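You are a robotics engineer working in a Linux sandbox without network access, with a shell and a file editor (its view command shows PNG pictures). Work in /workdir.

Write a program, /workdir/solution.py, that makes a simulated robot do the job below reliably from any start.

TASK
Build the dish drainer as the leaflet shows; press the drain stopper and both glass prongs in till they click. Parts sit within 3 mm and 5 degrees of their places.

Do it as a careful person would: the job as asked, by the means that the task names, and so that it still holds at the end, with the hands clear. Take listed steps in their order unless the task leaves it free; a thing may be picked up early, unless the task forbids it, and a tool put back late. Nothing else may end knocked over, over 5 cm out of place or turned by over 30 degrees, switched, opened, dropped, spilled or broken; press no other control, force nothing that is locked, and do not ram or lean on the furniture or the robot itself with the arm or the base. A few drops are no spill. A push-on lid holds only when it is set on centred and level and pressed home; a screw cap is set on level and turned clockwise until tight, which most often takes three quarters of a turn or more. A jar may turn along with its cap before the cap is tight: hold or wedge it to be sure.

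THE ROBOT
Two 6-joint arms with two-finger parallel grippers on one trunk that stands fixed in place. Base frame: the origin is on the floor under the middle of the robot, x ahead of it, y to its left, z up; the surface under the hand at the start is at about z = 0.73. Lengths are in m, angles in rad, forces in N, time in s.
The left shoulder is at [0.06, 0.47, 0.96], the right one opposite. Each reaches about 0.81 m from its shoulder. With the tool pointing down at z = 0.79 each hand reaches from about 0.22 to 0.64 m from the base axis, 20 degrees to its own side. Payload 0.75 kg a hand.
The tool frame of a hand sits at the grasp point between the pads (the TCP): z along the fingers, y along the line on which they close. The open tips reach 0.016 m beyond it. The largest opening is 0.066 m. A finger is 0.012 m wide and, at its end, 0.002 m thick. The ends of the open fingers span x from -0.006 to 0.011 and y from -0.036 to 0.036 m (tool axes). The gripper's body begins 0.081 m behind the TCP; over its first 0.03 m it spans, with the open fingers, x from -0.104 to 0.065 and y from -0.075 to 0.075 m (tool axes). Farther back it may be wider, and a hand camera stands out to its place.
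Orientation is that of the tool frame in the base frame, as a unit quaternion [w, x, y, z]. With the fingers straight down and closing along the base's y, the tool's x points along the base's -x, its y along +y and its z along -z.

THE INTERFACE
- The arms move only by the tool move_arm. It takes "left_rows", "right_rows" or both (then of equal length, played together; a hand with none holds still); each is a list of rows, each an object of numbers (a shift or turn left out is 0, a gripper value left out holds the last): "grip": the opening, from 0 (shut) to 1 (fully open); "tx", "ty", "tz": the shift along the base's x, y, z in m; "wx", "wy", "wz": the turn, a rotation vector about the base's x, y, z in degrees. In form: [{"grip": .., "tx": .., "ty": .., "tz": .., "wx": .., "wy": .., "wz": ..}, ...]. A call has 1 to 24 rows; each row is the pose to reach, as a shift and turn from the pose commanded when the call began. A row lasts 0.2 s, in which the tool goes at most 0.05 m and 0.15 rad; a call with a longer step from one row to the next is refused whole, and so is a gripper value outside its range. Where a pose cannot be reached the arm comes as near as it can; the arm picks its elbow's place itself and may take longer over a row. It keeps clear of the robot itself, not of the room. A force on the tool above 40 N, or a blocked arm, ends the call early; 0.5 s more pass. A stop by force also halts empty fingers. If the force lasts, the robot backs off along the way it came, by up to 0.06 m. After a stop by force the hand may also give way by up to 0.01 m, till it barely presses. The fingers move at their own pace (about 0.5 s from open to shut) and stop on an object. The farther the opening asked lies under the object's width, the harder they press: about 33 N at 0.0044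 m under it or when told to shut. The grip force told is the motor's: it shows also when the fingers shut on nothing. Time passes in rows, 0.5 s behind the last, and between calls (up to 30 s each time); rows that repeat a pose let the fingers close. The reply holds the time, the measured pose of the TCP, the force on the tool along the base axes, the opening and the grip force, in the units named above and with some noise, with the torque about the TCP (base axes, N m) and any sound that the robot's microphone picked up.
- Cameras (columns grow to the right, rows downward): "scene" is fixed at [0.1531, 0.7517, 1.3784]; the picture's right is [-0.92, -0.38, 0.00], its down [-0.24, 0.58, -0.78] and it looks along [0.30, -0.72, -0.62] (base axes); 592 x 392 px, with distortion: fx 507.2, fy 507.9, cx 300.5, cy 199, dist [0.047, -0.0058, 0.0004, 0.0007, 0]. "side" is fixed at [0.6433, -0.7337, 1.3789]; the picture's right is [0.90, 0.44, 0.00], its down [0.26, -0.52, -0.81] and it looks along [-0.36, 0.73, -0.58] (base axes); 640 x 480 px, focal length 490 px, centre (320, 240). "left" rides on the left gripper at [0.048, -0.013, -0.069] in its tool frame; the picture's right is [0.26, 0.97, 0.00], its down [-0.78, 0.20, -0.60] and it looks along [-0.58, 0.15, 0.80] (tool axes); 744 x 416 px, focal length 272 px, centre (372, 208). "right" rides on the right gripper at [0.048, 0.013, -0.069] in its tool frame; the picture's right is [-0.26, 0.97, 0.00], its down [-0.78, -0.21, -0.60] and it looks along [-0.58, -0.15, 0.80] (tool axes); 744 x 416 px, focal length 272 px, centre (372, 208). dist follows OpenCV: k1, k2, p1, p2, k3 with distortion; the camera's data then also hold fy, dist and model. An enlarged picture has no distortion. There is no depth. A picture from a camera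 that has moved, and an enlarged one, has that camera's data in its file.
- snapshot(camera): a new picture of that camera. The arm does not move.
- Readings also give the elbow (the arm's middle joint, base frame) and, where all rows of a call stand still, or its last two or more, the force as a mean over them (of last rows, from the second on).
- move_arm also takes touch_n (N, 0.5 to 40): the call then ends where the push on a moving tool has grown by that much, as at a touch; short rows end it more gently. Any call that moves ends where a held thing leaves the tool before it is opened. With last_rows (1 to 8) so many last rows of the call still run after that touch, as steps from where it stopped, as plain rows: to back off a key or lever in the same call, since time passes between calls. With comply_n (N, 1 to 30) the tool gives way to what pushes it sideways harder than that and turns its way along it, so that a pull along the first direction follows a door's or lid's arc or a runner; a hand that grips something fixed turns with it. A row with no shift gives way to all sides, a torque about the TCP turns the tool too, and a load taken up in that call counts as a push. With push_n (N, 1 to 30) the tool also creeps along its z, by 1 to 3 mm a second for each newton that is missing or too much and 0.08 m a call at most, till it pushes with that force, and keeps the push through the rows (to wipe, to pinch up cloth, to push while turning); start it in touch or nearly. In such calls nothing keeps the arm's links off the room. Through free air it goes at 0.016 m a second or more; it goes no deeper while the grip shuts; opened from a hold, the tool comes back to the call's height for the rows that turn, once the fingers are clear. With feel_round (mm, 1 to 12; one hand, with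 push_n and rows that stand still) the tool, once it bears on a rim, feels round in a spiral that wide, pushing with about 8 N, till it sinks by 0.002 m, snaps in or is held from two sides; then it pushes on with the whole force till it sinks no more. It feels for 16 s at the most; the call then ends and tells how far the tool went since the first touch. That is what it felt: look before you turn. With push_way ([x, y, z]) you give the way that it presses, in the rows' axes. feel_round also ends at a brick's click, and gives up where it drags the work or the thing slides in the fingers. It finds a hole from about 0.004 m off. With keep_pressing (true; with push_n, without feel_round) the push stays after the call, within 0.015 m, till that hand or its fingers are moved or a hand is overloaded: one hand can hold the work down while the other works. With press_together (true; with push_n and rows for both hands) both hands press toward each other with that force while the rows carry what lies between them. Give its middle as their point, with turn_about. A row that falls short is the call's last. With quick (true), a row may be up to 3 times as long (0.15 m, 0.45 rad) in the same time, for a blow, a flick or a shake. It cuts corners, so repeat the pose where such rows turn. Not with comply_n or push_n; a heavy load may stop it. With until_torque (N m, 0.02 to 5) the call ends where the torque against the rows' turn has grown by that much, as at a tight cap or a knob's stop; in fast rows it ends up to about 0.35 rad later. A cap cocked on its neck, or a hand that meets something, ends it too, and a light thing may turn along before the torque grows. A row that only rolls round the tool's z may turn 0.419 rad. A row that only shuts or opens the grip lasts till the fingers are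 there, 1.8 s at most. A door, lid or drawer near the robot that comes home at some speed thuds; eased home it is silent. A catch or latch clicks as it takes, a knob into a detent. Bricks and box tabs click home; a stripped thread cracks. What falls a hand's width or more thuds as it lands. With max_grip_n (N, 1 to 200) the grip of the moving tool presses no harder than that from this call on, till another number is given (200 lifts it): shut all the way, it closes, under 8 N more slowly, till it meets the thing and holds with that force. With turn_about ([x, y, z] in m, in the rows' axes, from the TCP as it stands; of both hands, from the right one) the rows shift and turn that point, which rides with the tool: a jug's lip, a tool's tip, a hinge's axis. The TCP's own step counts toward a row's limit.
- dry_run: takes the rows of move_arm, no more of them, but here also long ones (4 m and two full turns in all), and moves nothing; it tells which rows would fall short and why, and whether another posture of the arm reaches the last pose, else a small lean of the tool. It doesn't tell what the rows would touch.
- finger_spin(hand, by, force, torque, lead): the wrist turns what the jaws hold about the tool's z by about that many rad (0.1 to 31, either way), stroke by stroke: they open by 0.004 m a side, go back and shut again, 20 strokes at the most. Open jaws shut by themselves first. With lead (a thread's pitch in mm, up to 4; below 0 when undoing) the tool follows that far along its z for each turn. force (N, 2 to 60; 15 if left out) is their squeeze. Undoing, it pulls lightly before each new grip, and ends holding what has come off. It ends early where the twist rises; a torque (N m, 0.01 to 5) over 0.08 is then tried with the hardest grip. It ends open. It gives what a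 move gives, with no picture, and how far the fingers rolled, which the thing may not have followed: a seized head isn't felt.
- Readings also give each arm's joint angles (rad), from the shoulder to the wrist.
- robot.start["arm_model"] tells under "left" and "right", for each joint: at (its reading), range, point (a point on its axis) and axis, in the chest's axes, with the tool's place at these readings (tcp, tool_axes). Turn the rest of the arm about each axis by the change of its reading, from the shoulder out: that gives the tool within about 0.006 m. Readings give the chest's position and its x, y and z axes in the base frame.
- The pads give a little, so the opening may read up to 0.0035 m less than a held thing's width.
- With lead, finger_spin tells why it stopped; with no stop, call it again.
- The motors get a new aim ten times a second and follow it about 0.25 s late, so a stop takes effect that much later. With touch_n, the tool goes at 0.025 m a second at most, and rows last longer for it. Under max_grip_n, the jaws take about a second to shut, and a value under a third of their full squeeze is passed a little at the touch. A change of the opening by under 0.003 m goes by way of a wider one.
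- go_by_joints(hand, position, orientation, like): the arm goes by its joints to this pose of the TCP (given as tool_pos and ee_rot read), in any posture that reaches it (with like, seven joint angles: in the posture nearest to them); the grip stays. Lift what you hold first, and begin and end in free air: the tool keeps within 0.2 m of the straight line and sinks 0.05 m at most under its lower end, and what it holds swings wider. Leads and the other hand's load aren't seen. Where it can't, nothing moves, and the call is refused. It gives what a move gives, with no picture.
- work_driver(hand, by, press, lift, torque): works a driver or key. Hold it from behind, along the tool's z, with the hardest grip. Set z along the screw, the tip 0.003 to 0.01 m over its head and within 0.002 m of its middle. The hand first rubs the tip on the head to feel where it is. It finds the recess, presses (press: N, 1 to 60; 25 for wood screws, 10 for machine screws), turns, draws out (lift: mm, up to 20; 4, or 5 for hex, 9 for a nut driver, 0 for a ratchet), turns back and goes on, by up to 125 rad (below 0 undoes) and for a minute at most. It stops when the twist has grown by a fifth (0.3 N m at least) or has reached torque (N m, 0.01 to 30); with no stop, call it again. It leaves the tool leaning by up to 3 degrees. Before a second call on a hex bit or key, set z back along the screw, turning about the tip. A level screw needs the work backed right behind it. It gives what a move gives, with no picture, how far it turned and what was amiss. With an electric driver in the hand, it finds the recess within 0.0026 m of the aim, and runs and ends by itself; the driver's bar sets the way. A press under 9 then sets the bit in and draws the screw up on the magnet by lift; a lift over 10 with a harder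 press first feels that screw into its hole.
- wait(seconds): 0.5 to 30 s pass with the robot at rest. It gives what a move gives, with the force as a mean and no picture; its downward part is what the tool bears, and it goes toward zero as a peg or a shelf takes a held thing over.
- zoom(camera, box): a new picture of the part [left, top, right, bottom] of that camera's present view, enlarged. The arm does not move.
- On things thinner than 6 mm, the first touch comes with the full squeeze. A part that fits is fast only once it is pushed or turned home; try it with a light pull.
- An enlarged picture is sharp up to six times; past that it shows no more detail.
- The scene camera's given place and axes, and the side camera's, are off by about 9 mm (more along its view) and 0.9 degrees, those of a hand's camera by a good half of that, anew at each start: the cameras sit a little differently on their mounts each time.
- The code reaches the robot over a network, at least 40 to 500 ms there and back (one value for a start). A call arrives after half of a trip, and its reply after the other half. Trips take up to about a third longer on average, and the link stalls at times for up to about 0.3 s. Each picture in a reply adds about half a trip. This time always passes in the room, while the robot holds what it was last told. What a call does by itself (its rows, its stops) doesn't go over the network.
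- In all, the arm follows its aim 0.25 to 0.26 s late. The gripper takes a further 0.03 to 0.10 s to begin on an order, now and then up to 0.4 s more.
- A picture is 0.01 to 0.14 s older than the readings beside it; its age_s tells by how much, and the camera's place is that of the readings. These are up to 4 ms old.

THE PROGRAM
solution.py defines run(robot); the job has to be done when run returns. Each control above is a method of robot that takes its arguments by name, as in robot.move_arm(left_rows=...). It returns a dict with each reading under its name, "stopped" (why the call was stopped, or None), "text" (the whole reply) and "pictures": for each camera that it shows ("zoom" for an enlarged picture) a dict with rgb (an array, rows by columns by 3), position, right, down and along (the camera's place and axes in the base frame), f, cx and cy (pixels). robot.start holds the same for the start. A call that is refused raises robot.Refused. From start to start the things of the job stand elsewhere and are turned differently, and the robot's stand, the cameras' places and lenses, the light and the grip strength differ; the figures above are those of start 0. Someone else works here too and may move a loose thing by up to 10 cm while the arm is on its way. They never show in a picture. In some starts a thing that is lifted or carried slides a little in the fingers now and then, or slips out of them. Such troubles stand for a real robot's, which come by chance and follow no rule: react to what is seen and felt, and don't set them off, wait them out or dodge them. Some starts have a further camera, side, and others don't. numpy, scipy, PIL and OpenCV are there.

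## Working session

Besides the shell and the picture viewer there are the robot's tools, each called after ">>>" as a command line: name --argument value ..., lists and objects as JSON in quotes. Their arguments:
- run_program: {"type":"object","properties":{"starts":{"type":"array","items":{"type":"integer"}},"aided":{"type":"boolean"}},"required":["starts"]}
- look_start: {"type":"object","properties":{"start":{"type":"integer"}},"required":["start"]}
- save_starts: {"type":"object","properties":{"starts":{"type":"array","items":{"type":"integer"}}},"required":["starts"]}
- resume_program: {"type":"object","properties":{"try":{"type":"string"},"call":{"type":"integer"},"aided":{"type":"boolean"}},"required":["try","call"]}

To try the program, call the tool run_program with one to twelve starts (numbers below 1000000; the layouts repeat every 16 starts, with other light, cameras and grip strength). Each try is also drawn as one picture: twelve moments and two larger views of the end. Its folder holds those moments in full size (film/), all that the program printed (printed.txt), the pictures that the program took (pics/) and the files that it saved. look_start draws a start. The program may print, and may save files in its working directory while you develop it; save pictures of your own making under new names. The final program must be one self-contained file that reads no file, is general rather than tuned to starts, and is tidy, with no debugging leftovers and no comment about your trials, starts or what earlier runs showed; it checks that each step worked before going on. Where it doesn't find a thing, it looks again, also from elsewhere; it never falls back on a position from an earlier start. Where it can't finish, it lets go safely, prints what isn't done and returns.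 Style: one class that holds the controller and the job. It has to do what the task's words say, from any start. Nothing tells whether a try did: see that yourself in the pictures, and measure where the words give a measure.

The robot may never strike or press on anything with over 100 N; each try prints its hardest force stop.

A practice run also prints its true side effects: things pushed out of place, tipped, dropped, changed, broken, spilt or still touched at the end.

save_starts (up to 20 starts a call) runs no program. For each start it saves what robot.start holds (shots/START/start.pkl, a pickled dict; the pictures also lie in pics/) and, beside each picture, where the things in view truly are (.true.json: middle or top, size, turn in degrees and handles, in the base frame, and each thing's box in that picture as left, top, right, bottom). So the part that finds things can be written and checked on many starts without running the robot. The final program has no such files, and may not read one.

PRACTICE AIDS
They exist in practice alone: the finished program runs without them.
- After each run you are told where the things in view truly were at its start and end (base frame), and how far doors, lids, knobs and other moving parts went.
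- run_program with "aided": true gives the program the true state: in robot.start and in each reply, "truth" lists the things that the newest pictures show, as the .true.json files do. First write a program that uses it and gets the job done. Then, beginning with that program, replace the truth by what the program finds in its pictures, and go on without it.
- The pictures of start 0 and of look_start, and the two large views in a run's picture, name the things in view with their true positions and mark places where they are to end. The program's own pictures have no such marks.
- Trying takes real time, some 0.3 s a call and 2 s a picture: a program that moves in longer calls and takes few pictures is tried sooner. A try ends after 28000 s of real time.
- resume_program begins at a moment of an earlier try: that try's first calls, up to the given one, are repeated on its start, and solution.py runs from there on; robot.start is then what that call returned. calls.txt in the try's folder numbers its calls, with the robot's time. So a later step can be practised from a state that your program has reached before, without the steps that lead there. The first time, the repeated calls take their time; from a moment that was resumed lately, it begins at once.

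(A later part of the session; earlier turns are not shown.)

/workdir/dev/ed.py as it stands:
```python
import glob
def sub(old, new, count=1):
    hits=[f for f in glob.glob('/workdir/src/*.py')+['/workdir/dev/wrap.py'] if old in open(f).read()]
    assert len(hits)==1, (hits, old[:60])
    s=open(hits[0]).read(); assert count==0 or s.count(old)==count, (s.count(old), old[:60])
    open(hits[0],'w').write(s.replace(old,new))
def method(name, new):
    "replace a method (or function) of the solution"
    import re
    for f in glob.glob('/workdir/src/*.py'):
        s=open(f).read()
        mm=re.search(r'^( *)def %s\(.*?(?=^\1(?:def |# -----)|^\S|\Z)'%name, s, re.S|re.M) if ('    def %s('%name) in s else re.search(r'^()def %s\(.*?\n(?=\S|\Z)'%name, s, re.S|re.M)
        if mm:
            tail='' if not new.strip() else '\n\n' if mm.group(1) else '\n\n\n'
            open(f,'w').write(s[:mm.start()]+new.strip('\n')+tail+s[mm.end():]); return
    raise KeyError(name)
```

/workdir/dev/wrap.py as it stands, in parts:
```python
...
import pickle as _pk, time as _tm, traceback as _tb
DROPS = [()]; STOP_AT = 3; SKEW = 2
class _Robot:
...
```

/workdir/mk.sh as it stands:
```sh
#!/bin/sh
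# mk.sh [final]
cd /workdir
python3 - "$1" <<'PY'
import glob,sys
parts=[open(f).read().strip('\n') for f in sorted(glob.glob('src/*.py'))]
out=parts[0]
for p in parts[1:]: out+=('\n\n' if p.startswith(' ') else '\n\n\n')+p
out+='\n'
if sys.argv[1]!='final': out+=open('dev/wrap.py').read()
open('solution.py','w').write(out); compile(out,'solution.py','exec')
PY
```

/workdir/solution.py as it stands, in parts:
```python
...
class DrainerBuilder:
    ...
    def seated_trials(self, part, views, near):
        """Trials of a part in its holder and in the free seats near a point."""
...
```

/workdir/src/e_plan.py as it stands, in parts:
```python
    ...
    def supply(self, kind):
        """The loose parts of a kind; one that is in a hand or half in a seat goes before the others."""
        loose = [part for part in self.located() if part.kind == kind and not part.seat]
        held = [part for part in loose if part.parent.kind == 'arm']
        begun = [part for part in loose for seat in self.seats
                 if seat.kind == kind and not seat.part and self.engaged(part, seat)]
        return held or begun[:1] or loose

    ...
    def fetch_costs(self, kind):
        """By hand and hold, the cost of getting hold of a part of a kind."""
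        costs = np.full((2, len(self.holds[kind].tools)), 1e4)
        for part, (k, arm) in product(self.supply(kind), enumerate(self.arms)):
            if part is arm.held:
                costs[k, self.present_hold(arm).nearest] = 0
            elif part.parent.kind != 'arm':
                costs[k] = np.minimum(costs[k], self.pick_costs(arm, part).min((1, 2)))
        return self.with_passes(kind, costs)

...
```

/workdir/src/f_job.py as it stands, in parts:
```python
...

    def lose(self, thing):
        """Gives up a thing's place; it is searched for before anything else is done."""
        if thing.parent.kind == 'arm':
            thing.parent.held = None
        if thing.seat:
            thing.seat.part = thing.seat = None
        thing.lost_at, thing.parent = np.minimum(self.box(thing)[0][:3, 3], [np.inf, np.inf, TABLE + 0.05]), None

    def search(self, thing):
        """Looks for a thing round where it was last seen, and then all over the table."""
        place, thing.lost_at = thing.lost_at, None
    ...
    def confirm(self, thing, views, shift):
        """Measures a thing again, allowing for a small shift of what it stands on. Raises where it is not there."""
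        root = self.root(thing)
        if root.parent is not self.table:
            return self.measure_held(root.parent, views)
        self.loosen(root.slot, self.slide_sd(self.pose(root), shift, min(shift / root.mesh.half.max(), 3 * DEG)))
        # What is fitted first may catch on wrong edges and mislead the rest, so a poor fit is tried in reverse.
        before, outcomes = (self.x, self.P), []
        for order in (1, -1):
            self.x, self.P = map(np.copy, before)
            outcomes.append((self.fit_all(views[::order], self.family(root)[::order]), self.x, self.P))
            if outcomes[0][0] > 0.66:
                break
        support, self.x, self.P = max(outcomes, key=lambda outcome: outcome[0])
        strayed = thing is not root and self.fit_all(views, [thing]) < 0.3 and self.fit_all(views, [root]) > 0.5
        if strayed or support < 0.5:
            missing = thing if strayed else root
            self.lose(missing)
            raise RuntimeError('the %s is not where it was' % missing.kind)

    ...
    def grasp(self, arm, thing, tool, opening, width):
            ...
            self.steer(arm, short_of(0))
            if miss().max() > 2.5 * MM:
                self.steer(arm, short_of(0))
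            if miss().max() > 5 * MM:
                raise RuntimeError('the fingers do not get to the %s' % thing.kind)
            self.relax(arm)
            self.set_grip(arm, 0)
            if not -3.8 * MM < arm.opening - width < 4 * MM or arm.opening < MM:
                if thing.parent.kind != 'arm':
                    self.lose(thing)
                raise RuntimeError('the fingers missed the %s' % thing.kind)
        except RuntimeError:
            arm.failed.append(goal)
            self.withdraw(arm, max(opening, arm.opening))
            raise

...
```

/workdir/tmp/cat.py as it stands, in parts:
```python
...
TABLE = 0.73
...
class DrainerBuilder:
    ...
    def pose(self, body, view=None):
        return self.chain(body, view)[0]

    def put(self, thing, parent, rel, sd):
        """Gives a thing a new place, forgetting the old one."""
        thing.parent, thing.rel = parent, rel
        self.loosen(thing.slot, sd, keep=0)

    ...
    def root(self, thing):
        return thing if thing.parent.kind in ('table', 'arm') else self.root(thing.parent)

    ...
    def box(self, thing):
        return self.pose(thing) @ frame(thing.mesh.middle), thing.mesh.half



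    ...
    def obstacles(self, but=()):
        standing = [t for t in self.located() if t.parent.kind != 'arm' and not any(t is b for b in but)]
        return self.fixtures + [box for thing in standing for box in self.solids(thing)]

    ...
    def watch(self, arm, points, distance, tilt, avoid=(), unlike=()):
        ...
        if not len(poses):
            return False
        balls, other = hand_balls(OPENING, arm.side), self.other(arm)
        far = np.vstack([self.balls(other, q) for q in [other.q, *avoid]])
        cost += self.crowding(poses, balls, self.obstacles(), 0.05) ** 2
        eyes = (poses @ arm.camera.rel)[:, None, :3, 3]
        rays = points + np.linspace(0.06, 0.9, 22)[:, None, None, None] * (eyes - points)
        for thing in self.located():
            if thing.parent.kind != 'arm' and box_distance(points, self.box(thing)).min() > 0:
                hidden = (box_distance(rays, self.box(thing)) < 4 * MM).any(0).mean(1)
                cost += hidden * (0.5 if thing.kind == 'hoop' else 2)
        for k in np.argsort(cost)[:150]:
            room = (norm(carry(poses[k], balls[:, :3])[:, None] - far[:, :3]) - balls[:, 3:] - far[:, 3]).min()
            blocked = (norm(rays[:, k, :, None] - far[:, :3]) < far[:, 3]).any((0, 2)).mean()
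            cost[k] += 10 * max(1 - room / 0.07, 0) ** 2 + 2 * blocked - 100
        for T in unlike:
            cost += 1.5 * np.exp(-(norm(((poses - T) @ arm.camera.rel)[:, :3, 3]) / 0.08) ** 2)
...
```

```bash
cd /workdir; sed -i 's/STOP_AT = 3; SKEW = 2/STOP_AT = 0; SKEW = 0/' dev/wrap.py; ls runs/029_start65; df -h . | tail -1; du -sh runs; cat src/b_vis.py
```

```text
calls.txt
film
film.png
log.pkl
log.txt
pics
printed.txt
solution.py
/dev/vda        252G  8.9G   73G  11% /
6.8G	runs
# ---------------------------------------------------------------- pictures

def camera_pose(picture):
    u, _, v = np.linalg.svd(np.array([picture['right'], picture['down'], picture['along']]).T)
    return frame(picture['position'], u @ v)


def project(view, X):
    return view.centre + view.f * X[..., :2] / np.maximum(X[..., 2:], 1e-4)


def pixel_of(view, X):
    """Rows and columns of points in camera axes, held to the picture's border."""
    uv = np.clip(project(view, X) + 0.5, 0, view.size - 1).astype(int)
    return uv[..., 1], uv[..., 0]


def outside(V, low, high):
    """One bit for each side of a viewing pyramid that a point lies beyond."""
    return np.c_[V[:, :2] < low * V[:, 2:], V[:, :2] > high * V[:, 2:]] @ [1, 2, 4, 8]


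def facing(view, scene, up, uv):
    """The scene's faces that turn toward the camera near the pixels uv, with their expected colours."""
    low, high = (uv.min(0) - 8 - view.centre) / view.f, (uv.max(0) + 8 - view.centre) / view.f
    corners, colours = [np.zeros((0, 3, 3))], []
    for model, M in scene:
        if np.bitwise_and.reduce(outside(carry(M, model.corners), low, high)):
            continue
        V, N = carry(M, model.V), model.N @ M[:3, :3].T
        keep = ((N * V[model.F[:, 0]]).sum(1) < 0) & (np.bitwise_and.reduce(outside(V, low, high)[model.F], 1) == 0)
        colour = model.colour[keep]
        colour[:, :3] *= 0.62 + 0.38 * np.maximum(N[keep] @ up, -0.3)[:, None]
        corners.append(V[model.F[keep]])
        colours.append(colour)
    tri = np.concatenate(corners)
    planes = np.cross(tri, np.roll(tri, -1, 1))
    pixels, behind = project(view, tri), (tri[:, :, 2] < MM).any(1)[:, None]
    return Record(planes=planes, volume=(planes[:, 0] * tri[:, 2]).sum(1), colour=np.vstack(colours + [PAINT['table']]),
                  low=np.where(behind, -1e4, pixels.min(1)).T.astype('f4', order='C'),
                  high=np.where(behind, 1e4, pixels.max(1)).T.astype('f4', order='C'))


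def cast(view, faces, uv):
    """Expected colour and depth at the pixels uv."""
    u, v = uv.T.astype('f4')[:, :, None]
    i, j = np.nonzero((u >= faces.low[0]) & (u <= faces.high[0]) & (v >= faces.low[1]) & (v <= faces.high[1]))
    rays = np.c_[(uv - view.centre) / view.f, np.ones(len(uv))]
    sides = np.einsum('ikj,ij->ik', faces.planes[j], rays[i])
    hit = (sides <= 0).all(1)
    i, j = i[hit], j[hit]
    z = faces.volume[j] / np.minimum(sides[hit].sum(1), -1e-18)
    order = np.argsort(-z)
    face, depth = np.full(len(uv), -1), np.full(len(uv), 9.0)
    face[i[order]], depth[i[order]] = j[order], z[order]
    return faces.colour[face], depth


def contour(view, model, M, scene, up, aside=1.5, most=450):
    """Visible edge points of a model at pose M in camera axes, or None where too few show."""
    V = carry(M, model.V)
    front = (((model.N @ M[:3, :3].T) * V[model.F[:, 0]]).sum(1) < 0)[model.pairs]
    code = outside(V, -view.centre / view.f, (view.size - view.centre) / view.f)[model.edges]
    edges = model.edges[((front[:, 0] != front[:, 1]) | (model.sharp & front[:, 0])) & (code[:, 0] & code[:, 1] == 0)]
    A, D = V[edges[:, 0]], V[edges[:, 1]] - V[edges[:, 0]]
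    length = np.r_[0, np.cumsum(view.f * norm(np.cross(D, A)) / norm(A + D / 2) ** 2)]
    s = np.arange(1, length[-1], np.clip(length[-1] / 300, 1.5, 4))
    k = np.searchsorted(length, s) - 1
    X, D = A[k] + ((s - length[k]) / np.diff(length)[k])[:, None] * D[k], D[k]
    uv = project(view, X)
    keep = np.flatnonzero((X[:, 2] > 0.01) & (uv > 3).all(1) & (uv < view.size - 4).all(1))
    if len(keep) < 12:
        return None
    keep = keep[np.linspace(0, len(keep) - 1, min(most, len(keep))).astype(int)]
    faces = facing(view, scene, up, uv[keep])
    keep = keep[cast(view, faces, uv[keep])[1] > X[keep, 2] - 0.6 * MM]
    X, uv, normal = X[keep], uv[keep], np.cross(X[keep], D[keep])[:, :2]
    normal /= norm(normal)[:, None]
    a, b = cast(view, faces, uv + aside * normal)[0], cast(view, faces, uv - aside * normal)[0]
    contrast = np.log((a[:, :3] + 10) / (b[:, :3] + 10))
    light = contrast.mean(1, keepdims=True)
    either = (a[:, 3] != b[:, 3]) & (np.abs(light[:, 0]) < 0.5) & (norm(contrast - light) < 0.2)
    keep = either | (norm(contrast) > 0.12)
    if keep.sum() < 12:
        return None
    # Shadows make slight steps in brightness unreliable, so a change of hue counts in their stead.
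    doubt = np.clip(3 * norm(contrast - light), 0, 0.6)[:, None]
    tint = np.where(either[:, None], 1.0, light - np.clip(light, -doubt, doubt) + 4 * (contrast - light))
    tint *= (1 + 0.7 * doubt) / np.maximum(norm(tint), 1e-9)[:, None]
    X, normal = X[keep], normal[keep]
    slope = np.c_[normal, -(normal * X[:, :2]).sum(1) / X[:, 2]] * (view.f / X[:, 2:]) @ M[:3, :3]
    return Record(uv=uv[keep], normal=normal, tint=tint[keep], either=either[keep], depth=X[:, 2],
                  J=np.c_[slope, np.cross(carry(inverse(M), X), slope)])


def edges_across(view, points, reach):
    """Offsets and merits of the strongest edges of the expected colouring across each contour point."""
    pitch = max(1.0, reach / 18)
    image = view.image if pitch < 1.3 else cv2.GaussianBlur(view.image, (0, 0), 0.45 * pitch)
    s = np.arange(-int(reach / pitch) - 3, int(reach / pitch) + 4) * pitch
    line = points.uv[:, None] + s[:, None] * points.normal[:, None]
    along = (points.normal[:, ::-1] * [pitch, -pitch])[:, None]
    P = np.mean([cv2.remap(image, (line + k * along).astype('f4'), None, cv2.INTER_LINEAR,
                           borderMode=cv2.BORDER_REPLICATE) for k in (-1.5, 0, 1.5)], 0)
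    G = P[:, 3:-1] - P[:, 1:-3] + 0.4 * (P[:, 4:] - P[:, :-4])
    R = (G / ((P[:, 4:] + P[:, :-4]) / 2 + 10) * points.tint[:, None]).sum(2)
    R[points.either] = np.abs(R[points.either])
    tops = np.where((R[:, 1:-1] >= R[:, :-2]) & (R[:, 1:-1] > R[:, 2:]), R[:, 1:-1], 0)
    i, j = np.arange(len(R))[:, None], np.argsort(-tops, 1)[:, :4]
    before, peak, after = ((G[i, j + k] * G[i, j + 1]).sum(2) for k in range(3))
    fine = np.clip(0.5 * (after - before) / np.maximum(2 * peak - before - after, 1e-3), -1, 1)
    height = np.maximum(tops[i, j], 0)
    merit = height ** 2 / (height ** 2 + 0.13 ** 2) * np.sqrt(height / (height[:, :1] + 1e-6))
    return s[j + 3] + fine * pitch, merit


def match(offsets, merit, expected, width):
    """For each contour point, the edge offset near the expected one and the trust in it."""
    share = merit * np.exp(-0.5 * ((offsets - expected[:, None]) / width[:, None]) ** 2)
    total = share.sum(1) + 1e-9
    return (share * offsets).sum(1) / total, (share * merit).sum(1) / (total + 0.1)


# The paints that show in each layer of colour_layers.
LAYERS = [['wood'], ['green'], ['orange'], ['tray', 'floor', 'inner'], ['rim']]
CELL = 0.004
GRID = np.stack(np.meshgrid(np.arange(0.12, 0.85, CELL), np.arange(-0.68, 0.68, CELL), indexing='ij'), -1)


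def colour_layers(view, hidden):
    """How far each pixel is wooden, green, orange, dark, or on a thin bright line, and if it shows."""
    L = np.log(cv2.GaussianBlur(view.image, (0, 0), 0.8) + 6)
    shown = L[~hidden][::7]
    grey = shown[np.ptp(shown, axis=1) < 0.4]
    grey = grey if len(grey) > 100 else shown
    L = L - np.median(grey[grey.mean(1) >= np.percentile(grey.mean(1), 60)], 0)
    red, yellow = L[..., 0] - L[..., 1], L[..., 1] - L[..., 2]
    ridge = cv2.morphologyEx(L.mean(2), cv2.MORPH_TOPHAT, np.ones((7, 7)))

    def above(value, low, high):
        return np.clip((value - low) / (high - low), 0, 1)

    layers = [above(yellow, 0.15, 0.28) * above(red, 0.03, 0.12) * above(-red, -0.52, -0.42),
              above(yellow, 0.2, 0.4) * above(-red, 0.15, 0.3),
              above(yellow, 0.2, 0.4) * above(red, 0.42, 0.55),
              above(-L.mean(2), 0.1, 0.6) * above(-yellow, -0.3, -0.18),
              cv2.dilate(above(ridge, 0.06, 0.2) * above(L.mean(2), -0.4, -0.2), np.ones((3, 3))), np.ones_like(red)]
    return (np.stack(layers, -1) * ~hidden[..., None]).astype('f4')


def edge_layers(view):
    """How much more of an edge each pixel has than its surroundings, for eight directions across the edge."""
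    L = np.log(cv2.GaussianBlur(view.image, (0, 0), 0.8) + 10)
    gradient = cv2.Sobel(L, -1, 1, 0) + 1j * cv2.Sobel(L, -1, 0, 1)
    layers = []
    for angle in np.arange(8) * np.pi / 8:
        g = gradient * np.exp(-1j * angle)
        height = np.maximum(np.abs(g.real) - 1.5 * np.abs(g.imag), 0).max(2).astype('f4')
        edge = cv2.dilate(height ** 2 / (height ** 2 + 0.2 ** 2), np.ones((2, 2)))
        layers.append(cv2.GaussianBlur(edge, (0, 0), 1.2) - 0.7 * cv2.blur(edge, (31, 31)))
    return np.stack(layers, -1)


def likeness(view, clues, outline, poses):
    """A quick score for many poses in camera axes: edges under the outline, and the colour under its painted points."""
    X, R = carry(poses, outline.points), poses[:, :3, :3]
    offset = np.einsum('nij,ni->nj', R, poses[:, :3, 3])
    one, two = (offset @ N.T + (N * outline.points).sum(1) < 0 for N in outline.normals)
    shows = (one != two) | (outline.sharp & one)
    across = np.cross(X, outline.directions @ np.swapaxes(R, 1, 2))
    direction = np.round(np.arctan2(across[..., 1], across[..., 0]) * 8 / np.pi).astype(int) % 8
    v, u = pixel_of(view, X)
    edges = (clues[v, u, direction] * shows).sum(1) / (shows.sum(1) + 1)
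    return 2 * edges + clues[v, u, 8][:, outline.painted].mean(1)


def footprint_score(layer, triangles):
    """At each cell, how well a layer fills the triangles' outline and leaves a band round it empty."""
    reach = int(np.abs(triangles).max() / CELL) + 6
    inside = np.zeros((2 * reach + 1,) * 2, np.uint8)
    for corners in np.round((triangles[..., ::-1] / CELL + reach) * 16).astype(np.int32):
        cv2.fillConvexPoly(inside, corners, 1, shift=4)
    band = cv2.dilate(inside, np.ones((9, 9))) - cv2.dilate(inside, np.ones((3, 3)))
    kernel = (inside / inside.sum() - band / band.sum()).astype('f4')
    return cv2.filter2D(layer, -1, kernel, borderType=cv2.BORDER_CONSTANT)
```

```bash
cd /workdir; cat src/c_est.py
```

```text
class DrainerBuilder:
    """The controller of both arms and the job."""

    # Standard deviations: joint zeros and sag; what they leave unexplained at a posture; camera mount.
    JOINT_SD = np.r_[np.array([0.7, 0.8, 1, 1.5, 2, 2.5]) * DEG, 0.03, 0.05, 0.15, 0.15]
    DRIFT_SD = np.r_[[1.2 * MM] * 3, [0.3 * DEG] * 3]
    MOUNT_SD = np.r_[3.5 * MM, 3.5 * MM, 7 * MM, [0.4 * DEG] * 3]
    # A seat that costs more than EASY calls for a slide of the base; beyond HOPELESS, a hold is of no use.
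    EASY = 1.3
    HOPELESS = 9
    # So many steps may pass without another part going in; a seat is granted so many slides and fillings.
    PATIENCE = 24
    SLIDES = 2
    FILLS = 3
    REVIEWS = 9
    RIM_OPENING = 0.016

    def __init__(self, robot):
        self.robot = robot
        self.random = np.random.default_rng(0)
        self.meshes = all_meshes()
        self.x, self.P = np.zeros(0), np.zeros((0, 0))
        self.view_slots = [self.new_slot(np.zeros(6)) for _ in range(16)]
        self.table = Record(kind='table', parent=None, rel=flat(z=TABLE), slot=self.new_slot([0, 0, 2 * MM, 0, 0, 0]))
        self.things = []
        self.fixtures = [TABLE_BOX, TRUNK_BOX]
        self.base = self.new_thing('base')
        for kind in ('hoop holder', 'prong holder', 'divider rack', 'rail', 'rail', 'stopper', 'cup'):
            self.new_thing(kind)
        self.first_place = None
        self.seats = seats_on(self.base, STEPS)
        self.holds = {kind: all_holds(kind, self.meshes[kind]) for kind in HOLDS}
        self.heard = ''
        self.reviews, self.finished = 0, False
        self.arms = [self.new_arm('left', 1), self.new_arm('right', -1)]
        self.take_readings(robot.start)
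        for arm in self.arms:
            arm.command = arm.q.copy()
            arm.camera = Record(kind='camera', parent=arm, slot=self.new_slot(self.MOUNT_SD),
                                rel=inverse(arm.read) @ camera_pose(robot.start['pictures'][arm.name]))

    # ------------------------------------------------------------ what is where

    def new_slot(self, sd):
        """Adds unknowns to the filter."""
        slot = slice(len(self.x), len(self.x) + len(sd))
        self.x, self.P = np.pad(self.x, (0, len(sd))), np.pad(self.P, (0, len(sd)))
        self.loosen(slot, sd)
        return slot

    def loosen(self, slot, sd, keep=1.0, about=None):
        """Keeps a share of what the filter knows in a slot and adds new uncertainty, given in the axes about."""
        spread = np.diag(sd) if about is None else adjoint(about) * sd
        self.x[slot] *= keep
        self.P[slot] *= keep
        self.P[:, slot] *= keep
        self.P[slot, slot] += spread @ spread.T

    def new_arm(self, name, side):
        shoulder = np.add(self.robot.start['arm_model'][name]['point'][1], self.robot.start['chest position'])
        return Record(kind='arm', name=name, side=side, shoulder=shoulder, q=None, lead=np.zeros(6),
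                      held=None, tool=None, failed=[],
                      joint_slot=self.new_slot(self.JOINT_SD), drift_slot=self.new_slot(self.DRIFT_SD))

    def new_thing(self, kind, home=None):
        thing = Record(kind=kind, mesh=self.meshes[kind], parent=None, rel=np.eye(4), slot=self.new_slot(np.zeros(6)),
                       stocked=bool(home), home=home, seat=None, lost_at=None, handled=False, tries=0)
        self.things.append(thing)
        for place in seats_on(thing, STOCK.get(kind, [])):
            along = 3 * MM if place.kind == 'divider' else MM
            self.put(self.new_thing(place.kind, place), thing, place.rel, [along, MM, 0.5 * MM] + [DEG] * 3)
        return thing

    def other(self, arm):
        return self.arms[arm is self.arms[0]]

    def free_arms(self):
        return [arm for arm in self.arms if not arm.held]

    def take_readings(self, reply):
        for arm in self.arms:
            w, *xyz = reply[arm.name + '_ee_rot']
            arm.read = frame(reply[arm.name + '_tool_pos'], Rotation.from_quat([*xyz, w]).as_matrix())
            arm.opening = reply[arm.name + '_grip_width']
            q = joints_for(arm.shoulder, arm.read)
            if arm.q is not None:
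                keep = np.exp(-norm((q - arm.q) * [1, 1, 1, 0.5, 0.5, 0.3]) / 1.5)
                self.loosen(arm.drift_slot, self.DRIFT_SD * np.sqrt(1 - keep ** 2), keep)
            arm.q = q
        self.heard += str(reply.get('heard', ''))

    def tool_chain(self, arm, q):
        """The true tool pose at the joint readings q, and how it moves with the filter's unknowns."""
        T, axes, places = forward(arm.shoulder, q)
        weight_at = (T[:3, 3] + places[3]) / 2
        torque = (axes * np.cross(weight_at - places, [0, 0, -1])).sum(1)
        bending = np.c_[np.eye(6), np.diag(torque)[:, 1:5]]
        G = np.zeros((6, len(self.x)))
        G[:, arm.joint_slot] = np.c_[np.cross(places, axes), axes].T @ bending
        T = forward(arm.shoulder, q + bending @ self.x[arm.joint_slot])[0]
        return self.link(T, G, arm.drift_slot)

    def link(self, T, G, slot):
        T = T @ frame(self.x[slot][:3], rot(self.x[slot][3:]))
        G[:, slot] = adjoint(T)
        return T, G

    def chain(self, body, view=None):
        """Pose of a thing or a tool (as it was in a view), and how it moves with the filter's unknowns."""
        if body is None:
            return np.eye(4), np.zeros((6, len(self.x)))
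        if body.kind == 'arm':
            T, G = self.tool_chain(body, view.q[body.name] if view else body.q)
            return self.link(T, G, view.slot) if view and body is view.arm else (T, G)
        T, G = self.chain(body.parent, view)
        return self.link(T @ body.rel, G, body.slot) if body.slot else (T @ body.rel, G)

    def pose(self, body, view=None):
        return self.chain(body, view)[0]

    def put(self, thing, parent, rel, sd):
        """Gives a thing a new place, forgetting the old one."""
        thing.parent, thing.rel = parent, rel
        self.loosen(thing.slot, sd, keep=0)

    def hand_over(self, thing, parent, sd):
        """Lets a thing ride on another body from now on, staying where it is."""
        (T, G), (Tp, Gp) = self.chain(thing), self.chain(parent)
        A = np.eye(len(self.x))
        A[thing.slot] = adjoint(inverse(T)) @ (G - Gp)
        self.P = A @ self.P @ A.T
        self.x[thing.slot] = 0
        thing.parent, thing.rel = parent, inverse(Tp) @ T
        self.loosen(thing.slot, sd)

    def slide_sd(self, T, shift, turn):
        """Uncertainty, in its own axes, of a thing that can slide and spin on a level surface."""
        up = np.abs(T[2, :3])
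        return np.r_[0.05 * MM + shift * np.sqrt(np.maximum(1 - up ** 2, 0)), 0.02 * DEG + turn * up]

    def family(self, thing):
        return [thing] + [t for child in self.things if child.parent is thing for t in self.family(child)]

    def root(self, thing):
        return thing if thing.parent.kind in ('table', 'arm') else self.root(thing.parent)

    def located(self):
        roots = [t for t in self.things if t.parent and t.parent.kind in ('table', 'arm')]
        return [t for root in roots for t in self.family(root)]

    # ------------------------------------------------------------ seeing

    def new_view(self, arm, picture, blur=1.0):
        slot = self.view_slots.pop(0)
        self.view_slots.append(slot)
        self.loosen(slot, blur * np.r_[[0.15 * MM] * 3, [0.05 * DEG] * 3], keep=0)
        q = {a.name: a.q for a in self.arms}
        q[arm.name] = joints_for(arm.shoulder, camera_pose(picture) @ inverse(arm.camera.rel))
        fingers = Record(kind='fingers', mesh=finger_mesh(arm.opening), parent=arm, rel=np.eye(4), slot=None)
        return Record(arm=arm, slot=slot, q=q, camera=arm.camera, fingers=fingers,
                      image=picture['rgb'].astype('f4'), size=np.array(picture['rgb'].shape[1::-1]), f=picture['f'],
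                      centre=np.array([picture['cx'], picture['cy']]) - 0.5, layers=None)

    def snapshot(self, arm, blur=1.0):
        return self.new_view(arm, self.robot.snapshot(camera=arm.name)['pictures'][arm.name], blur)

    def close_up(self, arm, points):
        """An enlarged picture that takes in the given points."""
        lens = self.robot.start['pictures'][arm.name]
        X = carry(inverse(self.pose(arm.camera)), points)
        uv = project(Record(f=lens['f'], centre=np.array([lens['cx'], lens['cy']])), X)
        size = np.array(lens['rgb'].shape[1::-1])
        half = size * np.clip(((np.ptp(uv, axis=0) + 16) / size).max(), 0.2, 1) / 2
        if half[0] > 0.42 * size[0]:
            return self.snapshot(arm)
        middle = np.clip((uv.min(0) + uv.max(0)) / 2, half, size - half)
        box = [int(v) for v in np.r_[middle - half, middle + half]]
        return self.new_view(arm, self.robot.zoom(camera=arm.name, box=box)['pictures']['zoom'])

    def scene(self, view):
        """All models with their poses in a view's camera axes, and the way up in those axes."""
        W = inverse(self.pose(view.camera, view))
        scene = [(t.mesh, W @ self.pose(t, view)) for t in self.located() + [view.fingers]]
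        far = self.other(view.arm)
        if far.held:
            scene.append((finger_mesh(far.opening), W @ self.pose(far)))
        return scene, W[:3, 2]

    def fit(self, view, thing):
        """Fits a thing's edges in a view and, if enough of them are there, tells the filter.

        Returns the share of the edge points that were found, and their number.
        """
        prior, support, count, shrink = self.x.copy(), 0.0, 0, 1.0
        for _ in range(4):
            (C, Gc), (T, G) = self.chain(view.camera, view), self.chain(thing, view)
            H = adjoint(inverse(T)) @ (G - Gc)
            S = H @ self.P @ H.T + 1e-12 * np.eye(6)
            points = contour(view, thing.mesh, inverse(C) @ T, *self.scene(view))
            if points is None:
                self.x = prior
                return 0.0, count
            J, mean, stiffness = points.J, H @ (prior - self.x), np.linalg.inv(S)
            spread = np.minimum(np.sqrt(((J @ S) * J).sum(1)), 30) * shrink
            noise = np.hypot(0.6, 0.12 * MM * view.f / points.depth)
            offsets, merit = edges_across(view, points, 4 + 3 * np.percentile(spread, 80))
            step = np.zeros(6)
            if shrink == 1 and spread.mean() > 1.5:
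                step = self.best_guess(J, S, offsets, merit, np.hypot(0.3 * spread, 1))
            for scale in (0.6, 0.45, 0.3, 0.2, 0.15, 0.1, 0.07):
                width = np.hypot(scale * spread, 1.2 * noise)
                found, trust = match(offsets, merit, J @ step, width)
                weight = trust / width ** 2 * min(0.3, 50 / len(J))
                information = (J.T * weight) @ J
                step = np.linalg.solve(information + stiffness, J.T @ (weight * found) + stiffness @ mean)
            gain = self.P @ H.T @ stiffness
            self.x = prior + gain @ (step - mean)
            support, count = np.average(trust, weights=np.where(points.either, 0.3, 1)), len(J)
            if spread.mean() < 2.5 and np.abs(J @ step).mean() < 1.5:
                break
            shrink *= 0.3
        if support < 0.45:
            self.x = prior
        else:
            self.P = self.P - gain @ (S - np.linalg.inv(information + stiffness)) @ gain.T
            self.P = (self.P + self.P.T) / 2
        return support, count

    def best_guess(self, J, S, offsets, merit, width):
        """Of many likely small motions of a model, the one that lays most of its contour on edges."""
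        few = slice(None, None, max(1, len(J) // 70))
        root = np.linalg.cholesky(S)
        draws = np.vstack([np.zeros(6), 1.2 * self.random.normal(size=(700, 6))])
        for _ in range(3):
            miss = (offsets[few] - (draws @ (J[few] @ root).T)[:, :, None]) / width[few, None]
            score = (merit[few] / (1 + 0.5 * miss ** 2)).max(2).mean(1) - 0.002 * (draws ** 2).sum(1)
            best = draws[np.argsort(-score)[:8]]
            draws = np.vstack([best, np.repeat(best, 30, 0) + 0.3 * self.random.normal(size=(240, 6))])
        return root @ best[0]

    def fit_all(self, views, things):
        """Fits things in views; returns the share of all their edge points that were found."""
        for thing in things:
            # A hoop may tip in its holes at any time.
            if thing.kind == 'hoop' and thing is not self.root(thing):
                self.loosen(slice(thing.slot.start + 4, thing.slot.start + 5), [2 * DEG], keep=0)
        results = np.reshape([self.fit(view, thing) for thing in things for view in views], (-1, 2))
        return results.prod(1).sum() / max(results[:, 1].sum(), 25)

    def calibrate(self, view):
        """Finds how a camera sits on its hand from the outline of the open fingers."""
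        # A haze over the picture hides the faint edges within that outline.
        hazy, slot, outcomes = Record(**dict(vars(view), image=view.image + 150)), view.camera.slot, []
        for guess in product((-4, 4), (-4, 4), (-14, -5, 5, 14)):
            self.loosen(slot, self.MOUNT_SD, keep=0)
            self.x[slot][:3] = np.multiply(guess, MM)
            outcomes.append((self.fit(hazy, view.fingers)[0], self.x.copy(), self.P.copy()))
        _, self.x, self.P = max(outcomes, key=lambda outcome: outcome[0])

    def covered(self, view, things, margin):
        """The pixels on some things or within a margin of them."""
        W, mask = inverse(self.pose(view.camera, view)), np.zeros(view.image.shape[:2], np.uint8)
        for thing in things:
            corners = carry(W @ self.pose(thing, view), thing.mesh.V)[thing.mesh.F]
            for triangle in project(view, corners[corners[..., 2].max(1) > 0]):
                cv2.fillConvexPoly(mask, np.clip(triangle, -5000, 5000).astype(np.int32), 1)
        return cv2.dilate(mask, np.ones((2 * margin + 1,) * 2)) > 0

    def layers_of(self, view):
        if view.layers is None:
            view.layers = colour_layers(view, self.covered(view, [view.fingers], 4))
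        return view.layers

    def layers_at(self, views, height):
        """The views' colour layers laid on a level plane."""
        total = 0
        for view in views:
            X = carry(inverse(self.pose(view.camera, view)), np.dstack([GRID, np.full(GRID.shape[:2], TABLE + height)]))
            total = total + cv2.remap(self.layers_of(view), project(view, X).astype('f4'), None, cv2.INTER_LINEAR)
        return total[..., :-1] / np.maximum(total[..., -1:], 0.7)

    def open_cells(self, near):
        """The cells to search: those near a point, if one is given, but for the ones under the leaflet."""
        cells = np.ones(GRID.shape[:2], bool) if near is None else norm(GRID - near[:2]) < 0.16
        if self.first_place is not None:
            cells &= np.abs(GRID - self.first_place[:2, 3] - [0.35, 0]).max(2) > 0.21
        return cells

    def candidates(self, thing, views, near):
        """Poses on the table, best first, at which the colours suit a standing thing."""
        self.put(thing, self.table, np.eye(4), np.zeros(6))
        patches = {}
        for member in self.family(thing):
            corners = carry(inverse(self.pose(self.table)) @ self.pose(member), member.mesh.V)[member.mesh.F]
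            for index, paints in enumerate(LAYERS):
                if set(paints) & set(member.mesh.paint):
                    patches.setdefault(index, []).extend(corners[np.isin(member.mesh.paint, paints)])
        thing.parent = None
        yaws = np.arange(0, 360, 5 if thing.mesh.half.max() > 0.06 else 12) * DEG
        scores = np.ones((len(yaws),) + GRID.shape[:2], 'f4')
        for index, patch in patches.items():
            patch = np.array(patch)
            layer = self.layers_at(views, patch[..., 2].max() - 5 * MM)[..., index].copy()
            area = np.cross(patch[:, 1] - patch[:, 0], patch[:, 2] - patch[:, 0])[:, 2]
            patch = patch[area > 0.02 * area.max()]
            for k, yaw in enumerate(yaws):
                scores[k] *= 0.1 + np.maximum(footprint_score(layer, carry(flat(yaw=yaw), patch)[..., :2]), 0)
        best = scores.max(0) ** (1 / len(patches)) - 0.1
        best[~self.open_cells(near)] = 0
        for T, half in [self.box(known) for known in self.located() if known.parent is self.table]:
            best[box_distance(np.dstack([GRID, np.full(best.shape, T[2, 3])]), (T, half)) < 8 * MM] = 0
        found = []
        while len(found) < 4 and best.max() > max(0.08, 0.5 * found[0][0] if found else 0):
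            cell = np.unravel_index(best.argmax(), best.shape)
            found.append((best[cell], flat(*GRID[cell], 0, yaws[scores[(slice(None), *cell)].argmax()])))
            best[norm(GRID - GRID[cell]) < 0.7 * thing.mesh.half.max() + 0.01] = 0
        return found

    def trial(self, thing, views, parent, rel, sd, score=0.0):
        """How well a guess at a thing's place suits the views, and what the filter would know with it."""
        before = self.x.copy(), self.P.copy()
        self.put(thing, parent, rel, sd)
        support = self.fit_all(self.clearest(views, thing), self.family(thing))
        outcome = Record(support=support, merit=support + score, parent=parent, rel=rel, x=self.x, P=self.P)
        thing.parent, (self.x, self.P) = None, before
        return outcome

    def standing_trials(self, thing, views, near):
        guesses = self.candidates(thing, views, near)
        if thing is self.base:
            guesses = [(score, rel @ flat(yaw=turn)) for score, rel in guesses[:2] for turn in (0, np.pi)]
        sd = self.slide_sd(np.eye(4), 5 * MM, min(4 * MM / thing.mesh.half.max(), 8 * DEG))
        return [self.trial(thing, views, self.table, rel, sd, score) for score, rel in guesses]

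    def clues(self, view, paint):
        """A view's edge layers and the layer of a paint, saying nothing where known things of that paint are."""
        layers = self.layers_of(view)
        clues = np.dstack([edge_layers(view), cv2.dilate(layers[..., LAYERS.index([paint])], np.ones((3, 3)))])
        blind = self.covered(view, [t for t in self.located() if paint in t.mesh.paint], 2) | (layers[..., -1] == 0)
        blind[[0, -1]] = blind[:, [0, -1]] = True
        clues[blind] = [0] * 8 + [0.3]
        return clues

    def climb(self, poses, score):
        """Improves the best of many poses by random steps; returns a few unlike ones with their scores."""
        poses = poses[np.argsort(-score(poses))]
        for count in np.geomspace(60, 6, 24).astype(int):
            shape = (count, 24, 6)
            steps = self.random.standard_t(2, shape) * (self.random.random(shape) < 0.35) * np.sqrt(count / 60)
            steps[:, 0] = 0
            brood = np.array([[T @ frame(step[:3] * 4 * MM, rot(step[3:] * 14 * DEG)) for step in row]
                              for T, row in zip(poses, steps)])
            scores = score(brood.reshape(-1, 4, 4)).reshape(count, -1)
            poses, scores = brood[np.arange(count), scores.argmax(1)], scores.max(1)
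            alike = cdist(*[(poses[:, :3, 2:] * [0.04, 1]).reshape(count, -1)] * 2) < 0.012
            order = np.argsort((alike & (scores > scores[:, None])).sum(1) * 3 / count - scores)
            poses, scores = poses[order], scores[order]
        return poses, scores

    def fallen_trials(self, part, views, near):
        """Trials of a part that may lie any way up, beginning with random poses on spots of its colour."""
        self.fit_all(views, self.located())
        paint = TELLTALE[part.kind]
        outline = outline_of(part.mesh, paint)
        sights = [(view, self.clues(view, paint), inverse(self.pose(view.camera, view))) for view in views]
        cells = GRID[self.open_cells(near)]
        spots = np.vstack([np.c_[cells, np.full(len(cells), TABLE + z)] for z in np.arange(0.003, 0.15, 0.006)])
        colour = sum(clues[(*pixel_of(view, carry(W, spots)), 8)] - 0.3 for view, clues, W in sights)
        if colour.max(initial=0) < 0.5:
            return []

        def score(poses):
            sunk = np.maximum(TABLE - 4 * MM - carry(poses, outline.points[::4])[..., 2].min(1), 0)
            # A rail looks the same upside down.
            inverted = (part.kind == 'rail') & (poses[:, 2, 2] < -0.1)
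            return sum(likeness(view, clues, outline, W @ poses) for view, clues, W in sights) - 30 * sunk - inverted

        spots = self.random.choice(spots[colour > 0.7 * colour.max()], 4000)
        turns = Rotation.from_quat(self.random.normal(size=(len(spots), 4))).as_matrix()
        poses, scores = self.climb(np.array([frame(*guess) for guess in zip(spots, turns)]), score)
        sd = [2 * MM] * 3 + [min(2 * MM / part.mesh.half.max(), 6 * DEG)] * 3
        return [self.trial(part, views, self.table, inverse(self.pose(self.table)) @ T @ frame(-outline.middle), sd,
                           0.5 * score / len(views)) for T, score in zip(poses, scores)]

    def seated_trials(self, part, views, near):
        """Trials of a part in its holder and in the free seats near a point."""
        seats = [part.home] if part.stocked else []
        if near is not None and self.base.parent:
            seats += [seat for seat in self.waiting()
                      if seat.kind == part.kind and norm(self.seat_pose(seat)[:2, 3] - near[:2]) < 0.05]
        return [self.trial(part, views, seat.parent, seat.rel, k * np.r_[2 * MM, MM, MM, [2 * DEG] * 3], -0.02 * k)
                for seat in seats for k in (1, 3)]

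    def find(self, thing, views, near=None):
        """Searches views for a thing, near a point or all over the table. One that was handled may have fallen over."""
        rounds = [self.seated_trials(thing, views, near)]
        if not thing.stocked:
            rounds.append(self.standing_trials(thing, views, near))
        if thing.handled and thing.kind in TELLTALE:
            rounds.append(self.fallen_trials(thing, views, near))
        best = None
        for trials in rounds:
            better = [trial for trial in trials if trial.support > (best.support + 0.04 if best else 0.45)]
            best = max(better, key=lambda trial: trial.merit, default=best)
        if best:
            thing.parent, thing.rel, self.x, self.P = best.parent, best.rel, best.x, best.P
            thing.lost_at = None
        if self.base.parent and self.first_place is None:
            self.note_surroundings()
        return bool(best)

    def note_surroundings(self):
        """Marks the space behind the base, where the leaflet leans, as one to keep out of."""
        self.first_place = frame(self.pose(self.base)[:3, 3])
        leaflet = self.first_place @ frame((0.13, 0, 0), rot((0, 30 * DEG, 0))) @ frame((0.05, 0, 0.155))
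        self.fixtures.append((leaflet, np.array([0.05, 0.22, 0.155])))

    def clearest(self, views, thing):
        """The views that show most of a thing, two of each hand at the most."""
        shown = []
        for view in views:
            M = inverse(self.pose(view.camera, view)) @ self.pose(thing, view)
            points = contour(view, thing.mesh, M, *self.scene(view))
            if points is not None:
                shown.append((len(points.uv), view))
        shown.sort(key=lambda s: -s[0])
        best = []
        for count, view in shown:
            if count > 0.4 * shown[0][0] and sum(v.arm is view.arm for v in best) < 2:
                best.append(view)
        return best

    def box(self, thing):
        return self.pose(thing) @ frame(thing.mesh.middle), thing.mesh.half
```

```bash
cd /workdir/dev; cat > /tmp/e9.py <<'EOF'
from ed import *
sub("""        return thing if thing.parent.kind in ('table', 'arm') else self.root(thing.parent)
""","""        return self.root(thing.parent) if any(thing.parent is t for t in self.things) else thing
""")
method('lose','''
    def lose(self, thing):
        """Gives up a thing's place; it is searched for before anything else is done."""
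        if self.is_held(thing):
            thing.parent.held = None
        if thing.seat:
            thing.seat.part = thing.seat = None
        thing.lost_at = np.minimum(self.box(thing)[0][:3, 3], [np.inf, np.inf, TABLE + 0.05])
        self.put(thing, None, self.pose(thing), np.zeros(6))
''')
sub("""    def take_readings(self, reply):
        for arm""","""    def is_held(self, thing):
        return any(arm.held is thing for arm in self.arms)

    def take_readings(self, reply):
        for arm""")
sub("        if root.parent is not self.table:\n","        if self.is_held(root):\n")
sub("        held = [part for part in loose if part.parent.kind == 'arm']","        held = [part for part in loose if self.is_held(part)]")
sub("            elif part.parent.kind != 'arm':","            elif not self.is_held(part):")
sub("if t.parent.kind != 'arm' and not any(t is b for b in but)]","if not self.is_held(t) and not any(t is b for b in but)]")
sub("            if thing.parent.kind != 'arm' and box_distance","            if not self.is_held(thing) and box_distance")
sub("                if thing.parent.kind != 'arm':\n","                if not self.is_held(thing):\n")
EOF
python3 - < /tmp/e9.py; grep -n "thing.seat.part = thing.seat\|'arm'" ../src/*.py; grep -n "thing.parent = None\|thing.parent, (self.x" ../src/*.py
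```

```text
../src/c_est.py:61:        return Record(kind='arm', name=name, side=side, shoulder=shoulder, q=None, lead=np.zeros(6),
../src/c_est.py:115:        if body.kind == 'arm':
../src/c_est.py:151:        roots = [t for t in self.things if t.parent and t.parent.kind in ('table', 'arm')]
../src/f_job.py:39:            thing.seat.part = thing.seat = None
../src/c_est.py:301:        thing.parent = None
../src/c_est.py:328:        thing.parent, (self.x, self.P) = None, before
```

```bash
cd /workdir/dev; cat > /tmp/e10.py <<'EOF'
from ed import *
sub("        rounds = [self.seated_trials(thing, views, near)]\n","        last_seen = thing.rel\n        rounds = [self.seated_trials(thing, views, near)]\n")
sub("""        best = None
        for trials in rounds:""","""        best, thing.rel = None, last_seen
        for trials in rounds:""")
EOF
python3 - < /tmp/e10.py; python3 t9.py 14; cd ..; ./mk.sh final; python3 dev/chk.py; cp solution.py tmp/sol_030.py; grep -n -i "truth\|pickle\|open(\|trial run\|start [0-9]" solution.py | head; tail -5 solution.py
```

```text
14  sR20/0:0.7 rR5/0:0.1 rR19/0:0.9[SLIDE r[-10   6]] hL30/0:0.3 hL50/19:1.6 hL60/0:1.7>R25/19(29) hL50/19:1.7>R20/19(29) hL60/0:1.6>R25/19(29) cR10/0:0.1 dR10/0:0.4 pR10/0:0.0 pR20/0:0.1 50s
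lines 2024 long []
            print('All parts went in, but the finished drainer could not be checked.')


def run(robot):
    DrainerBuilder(robot).build()
```

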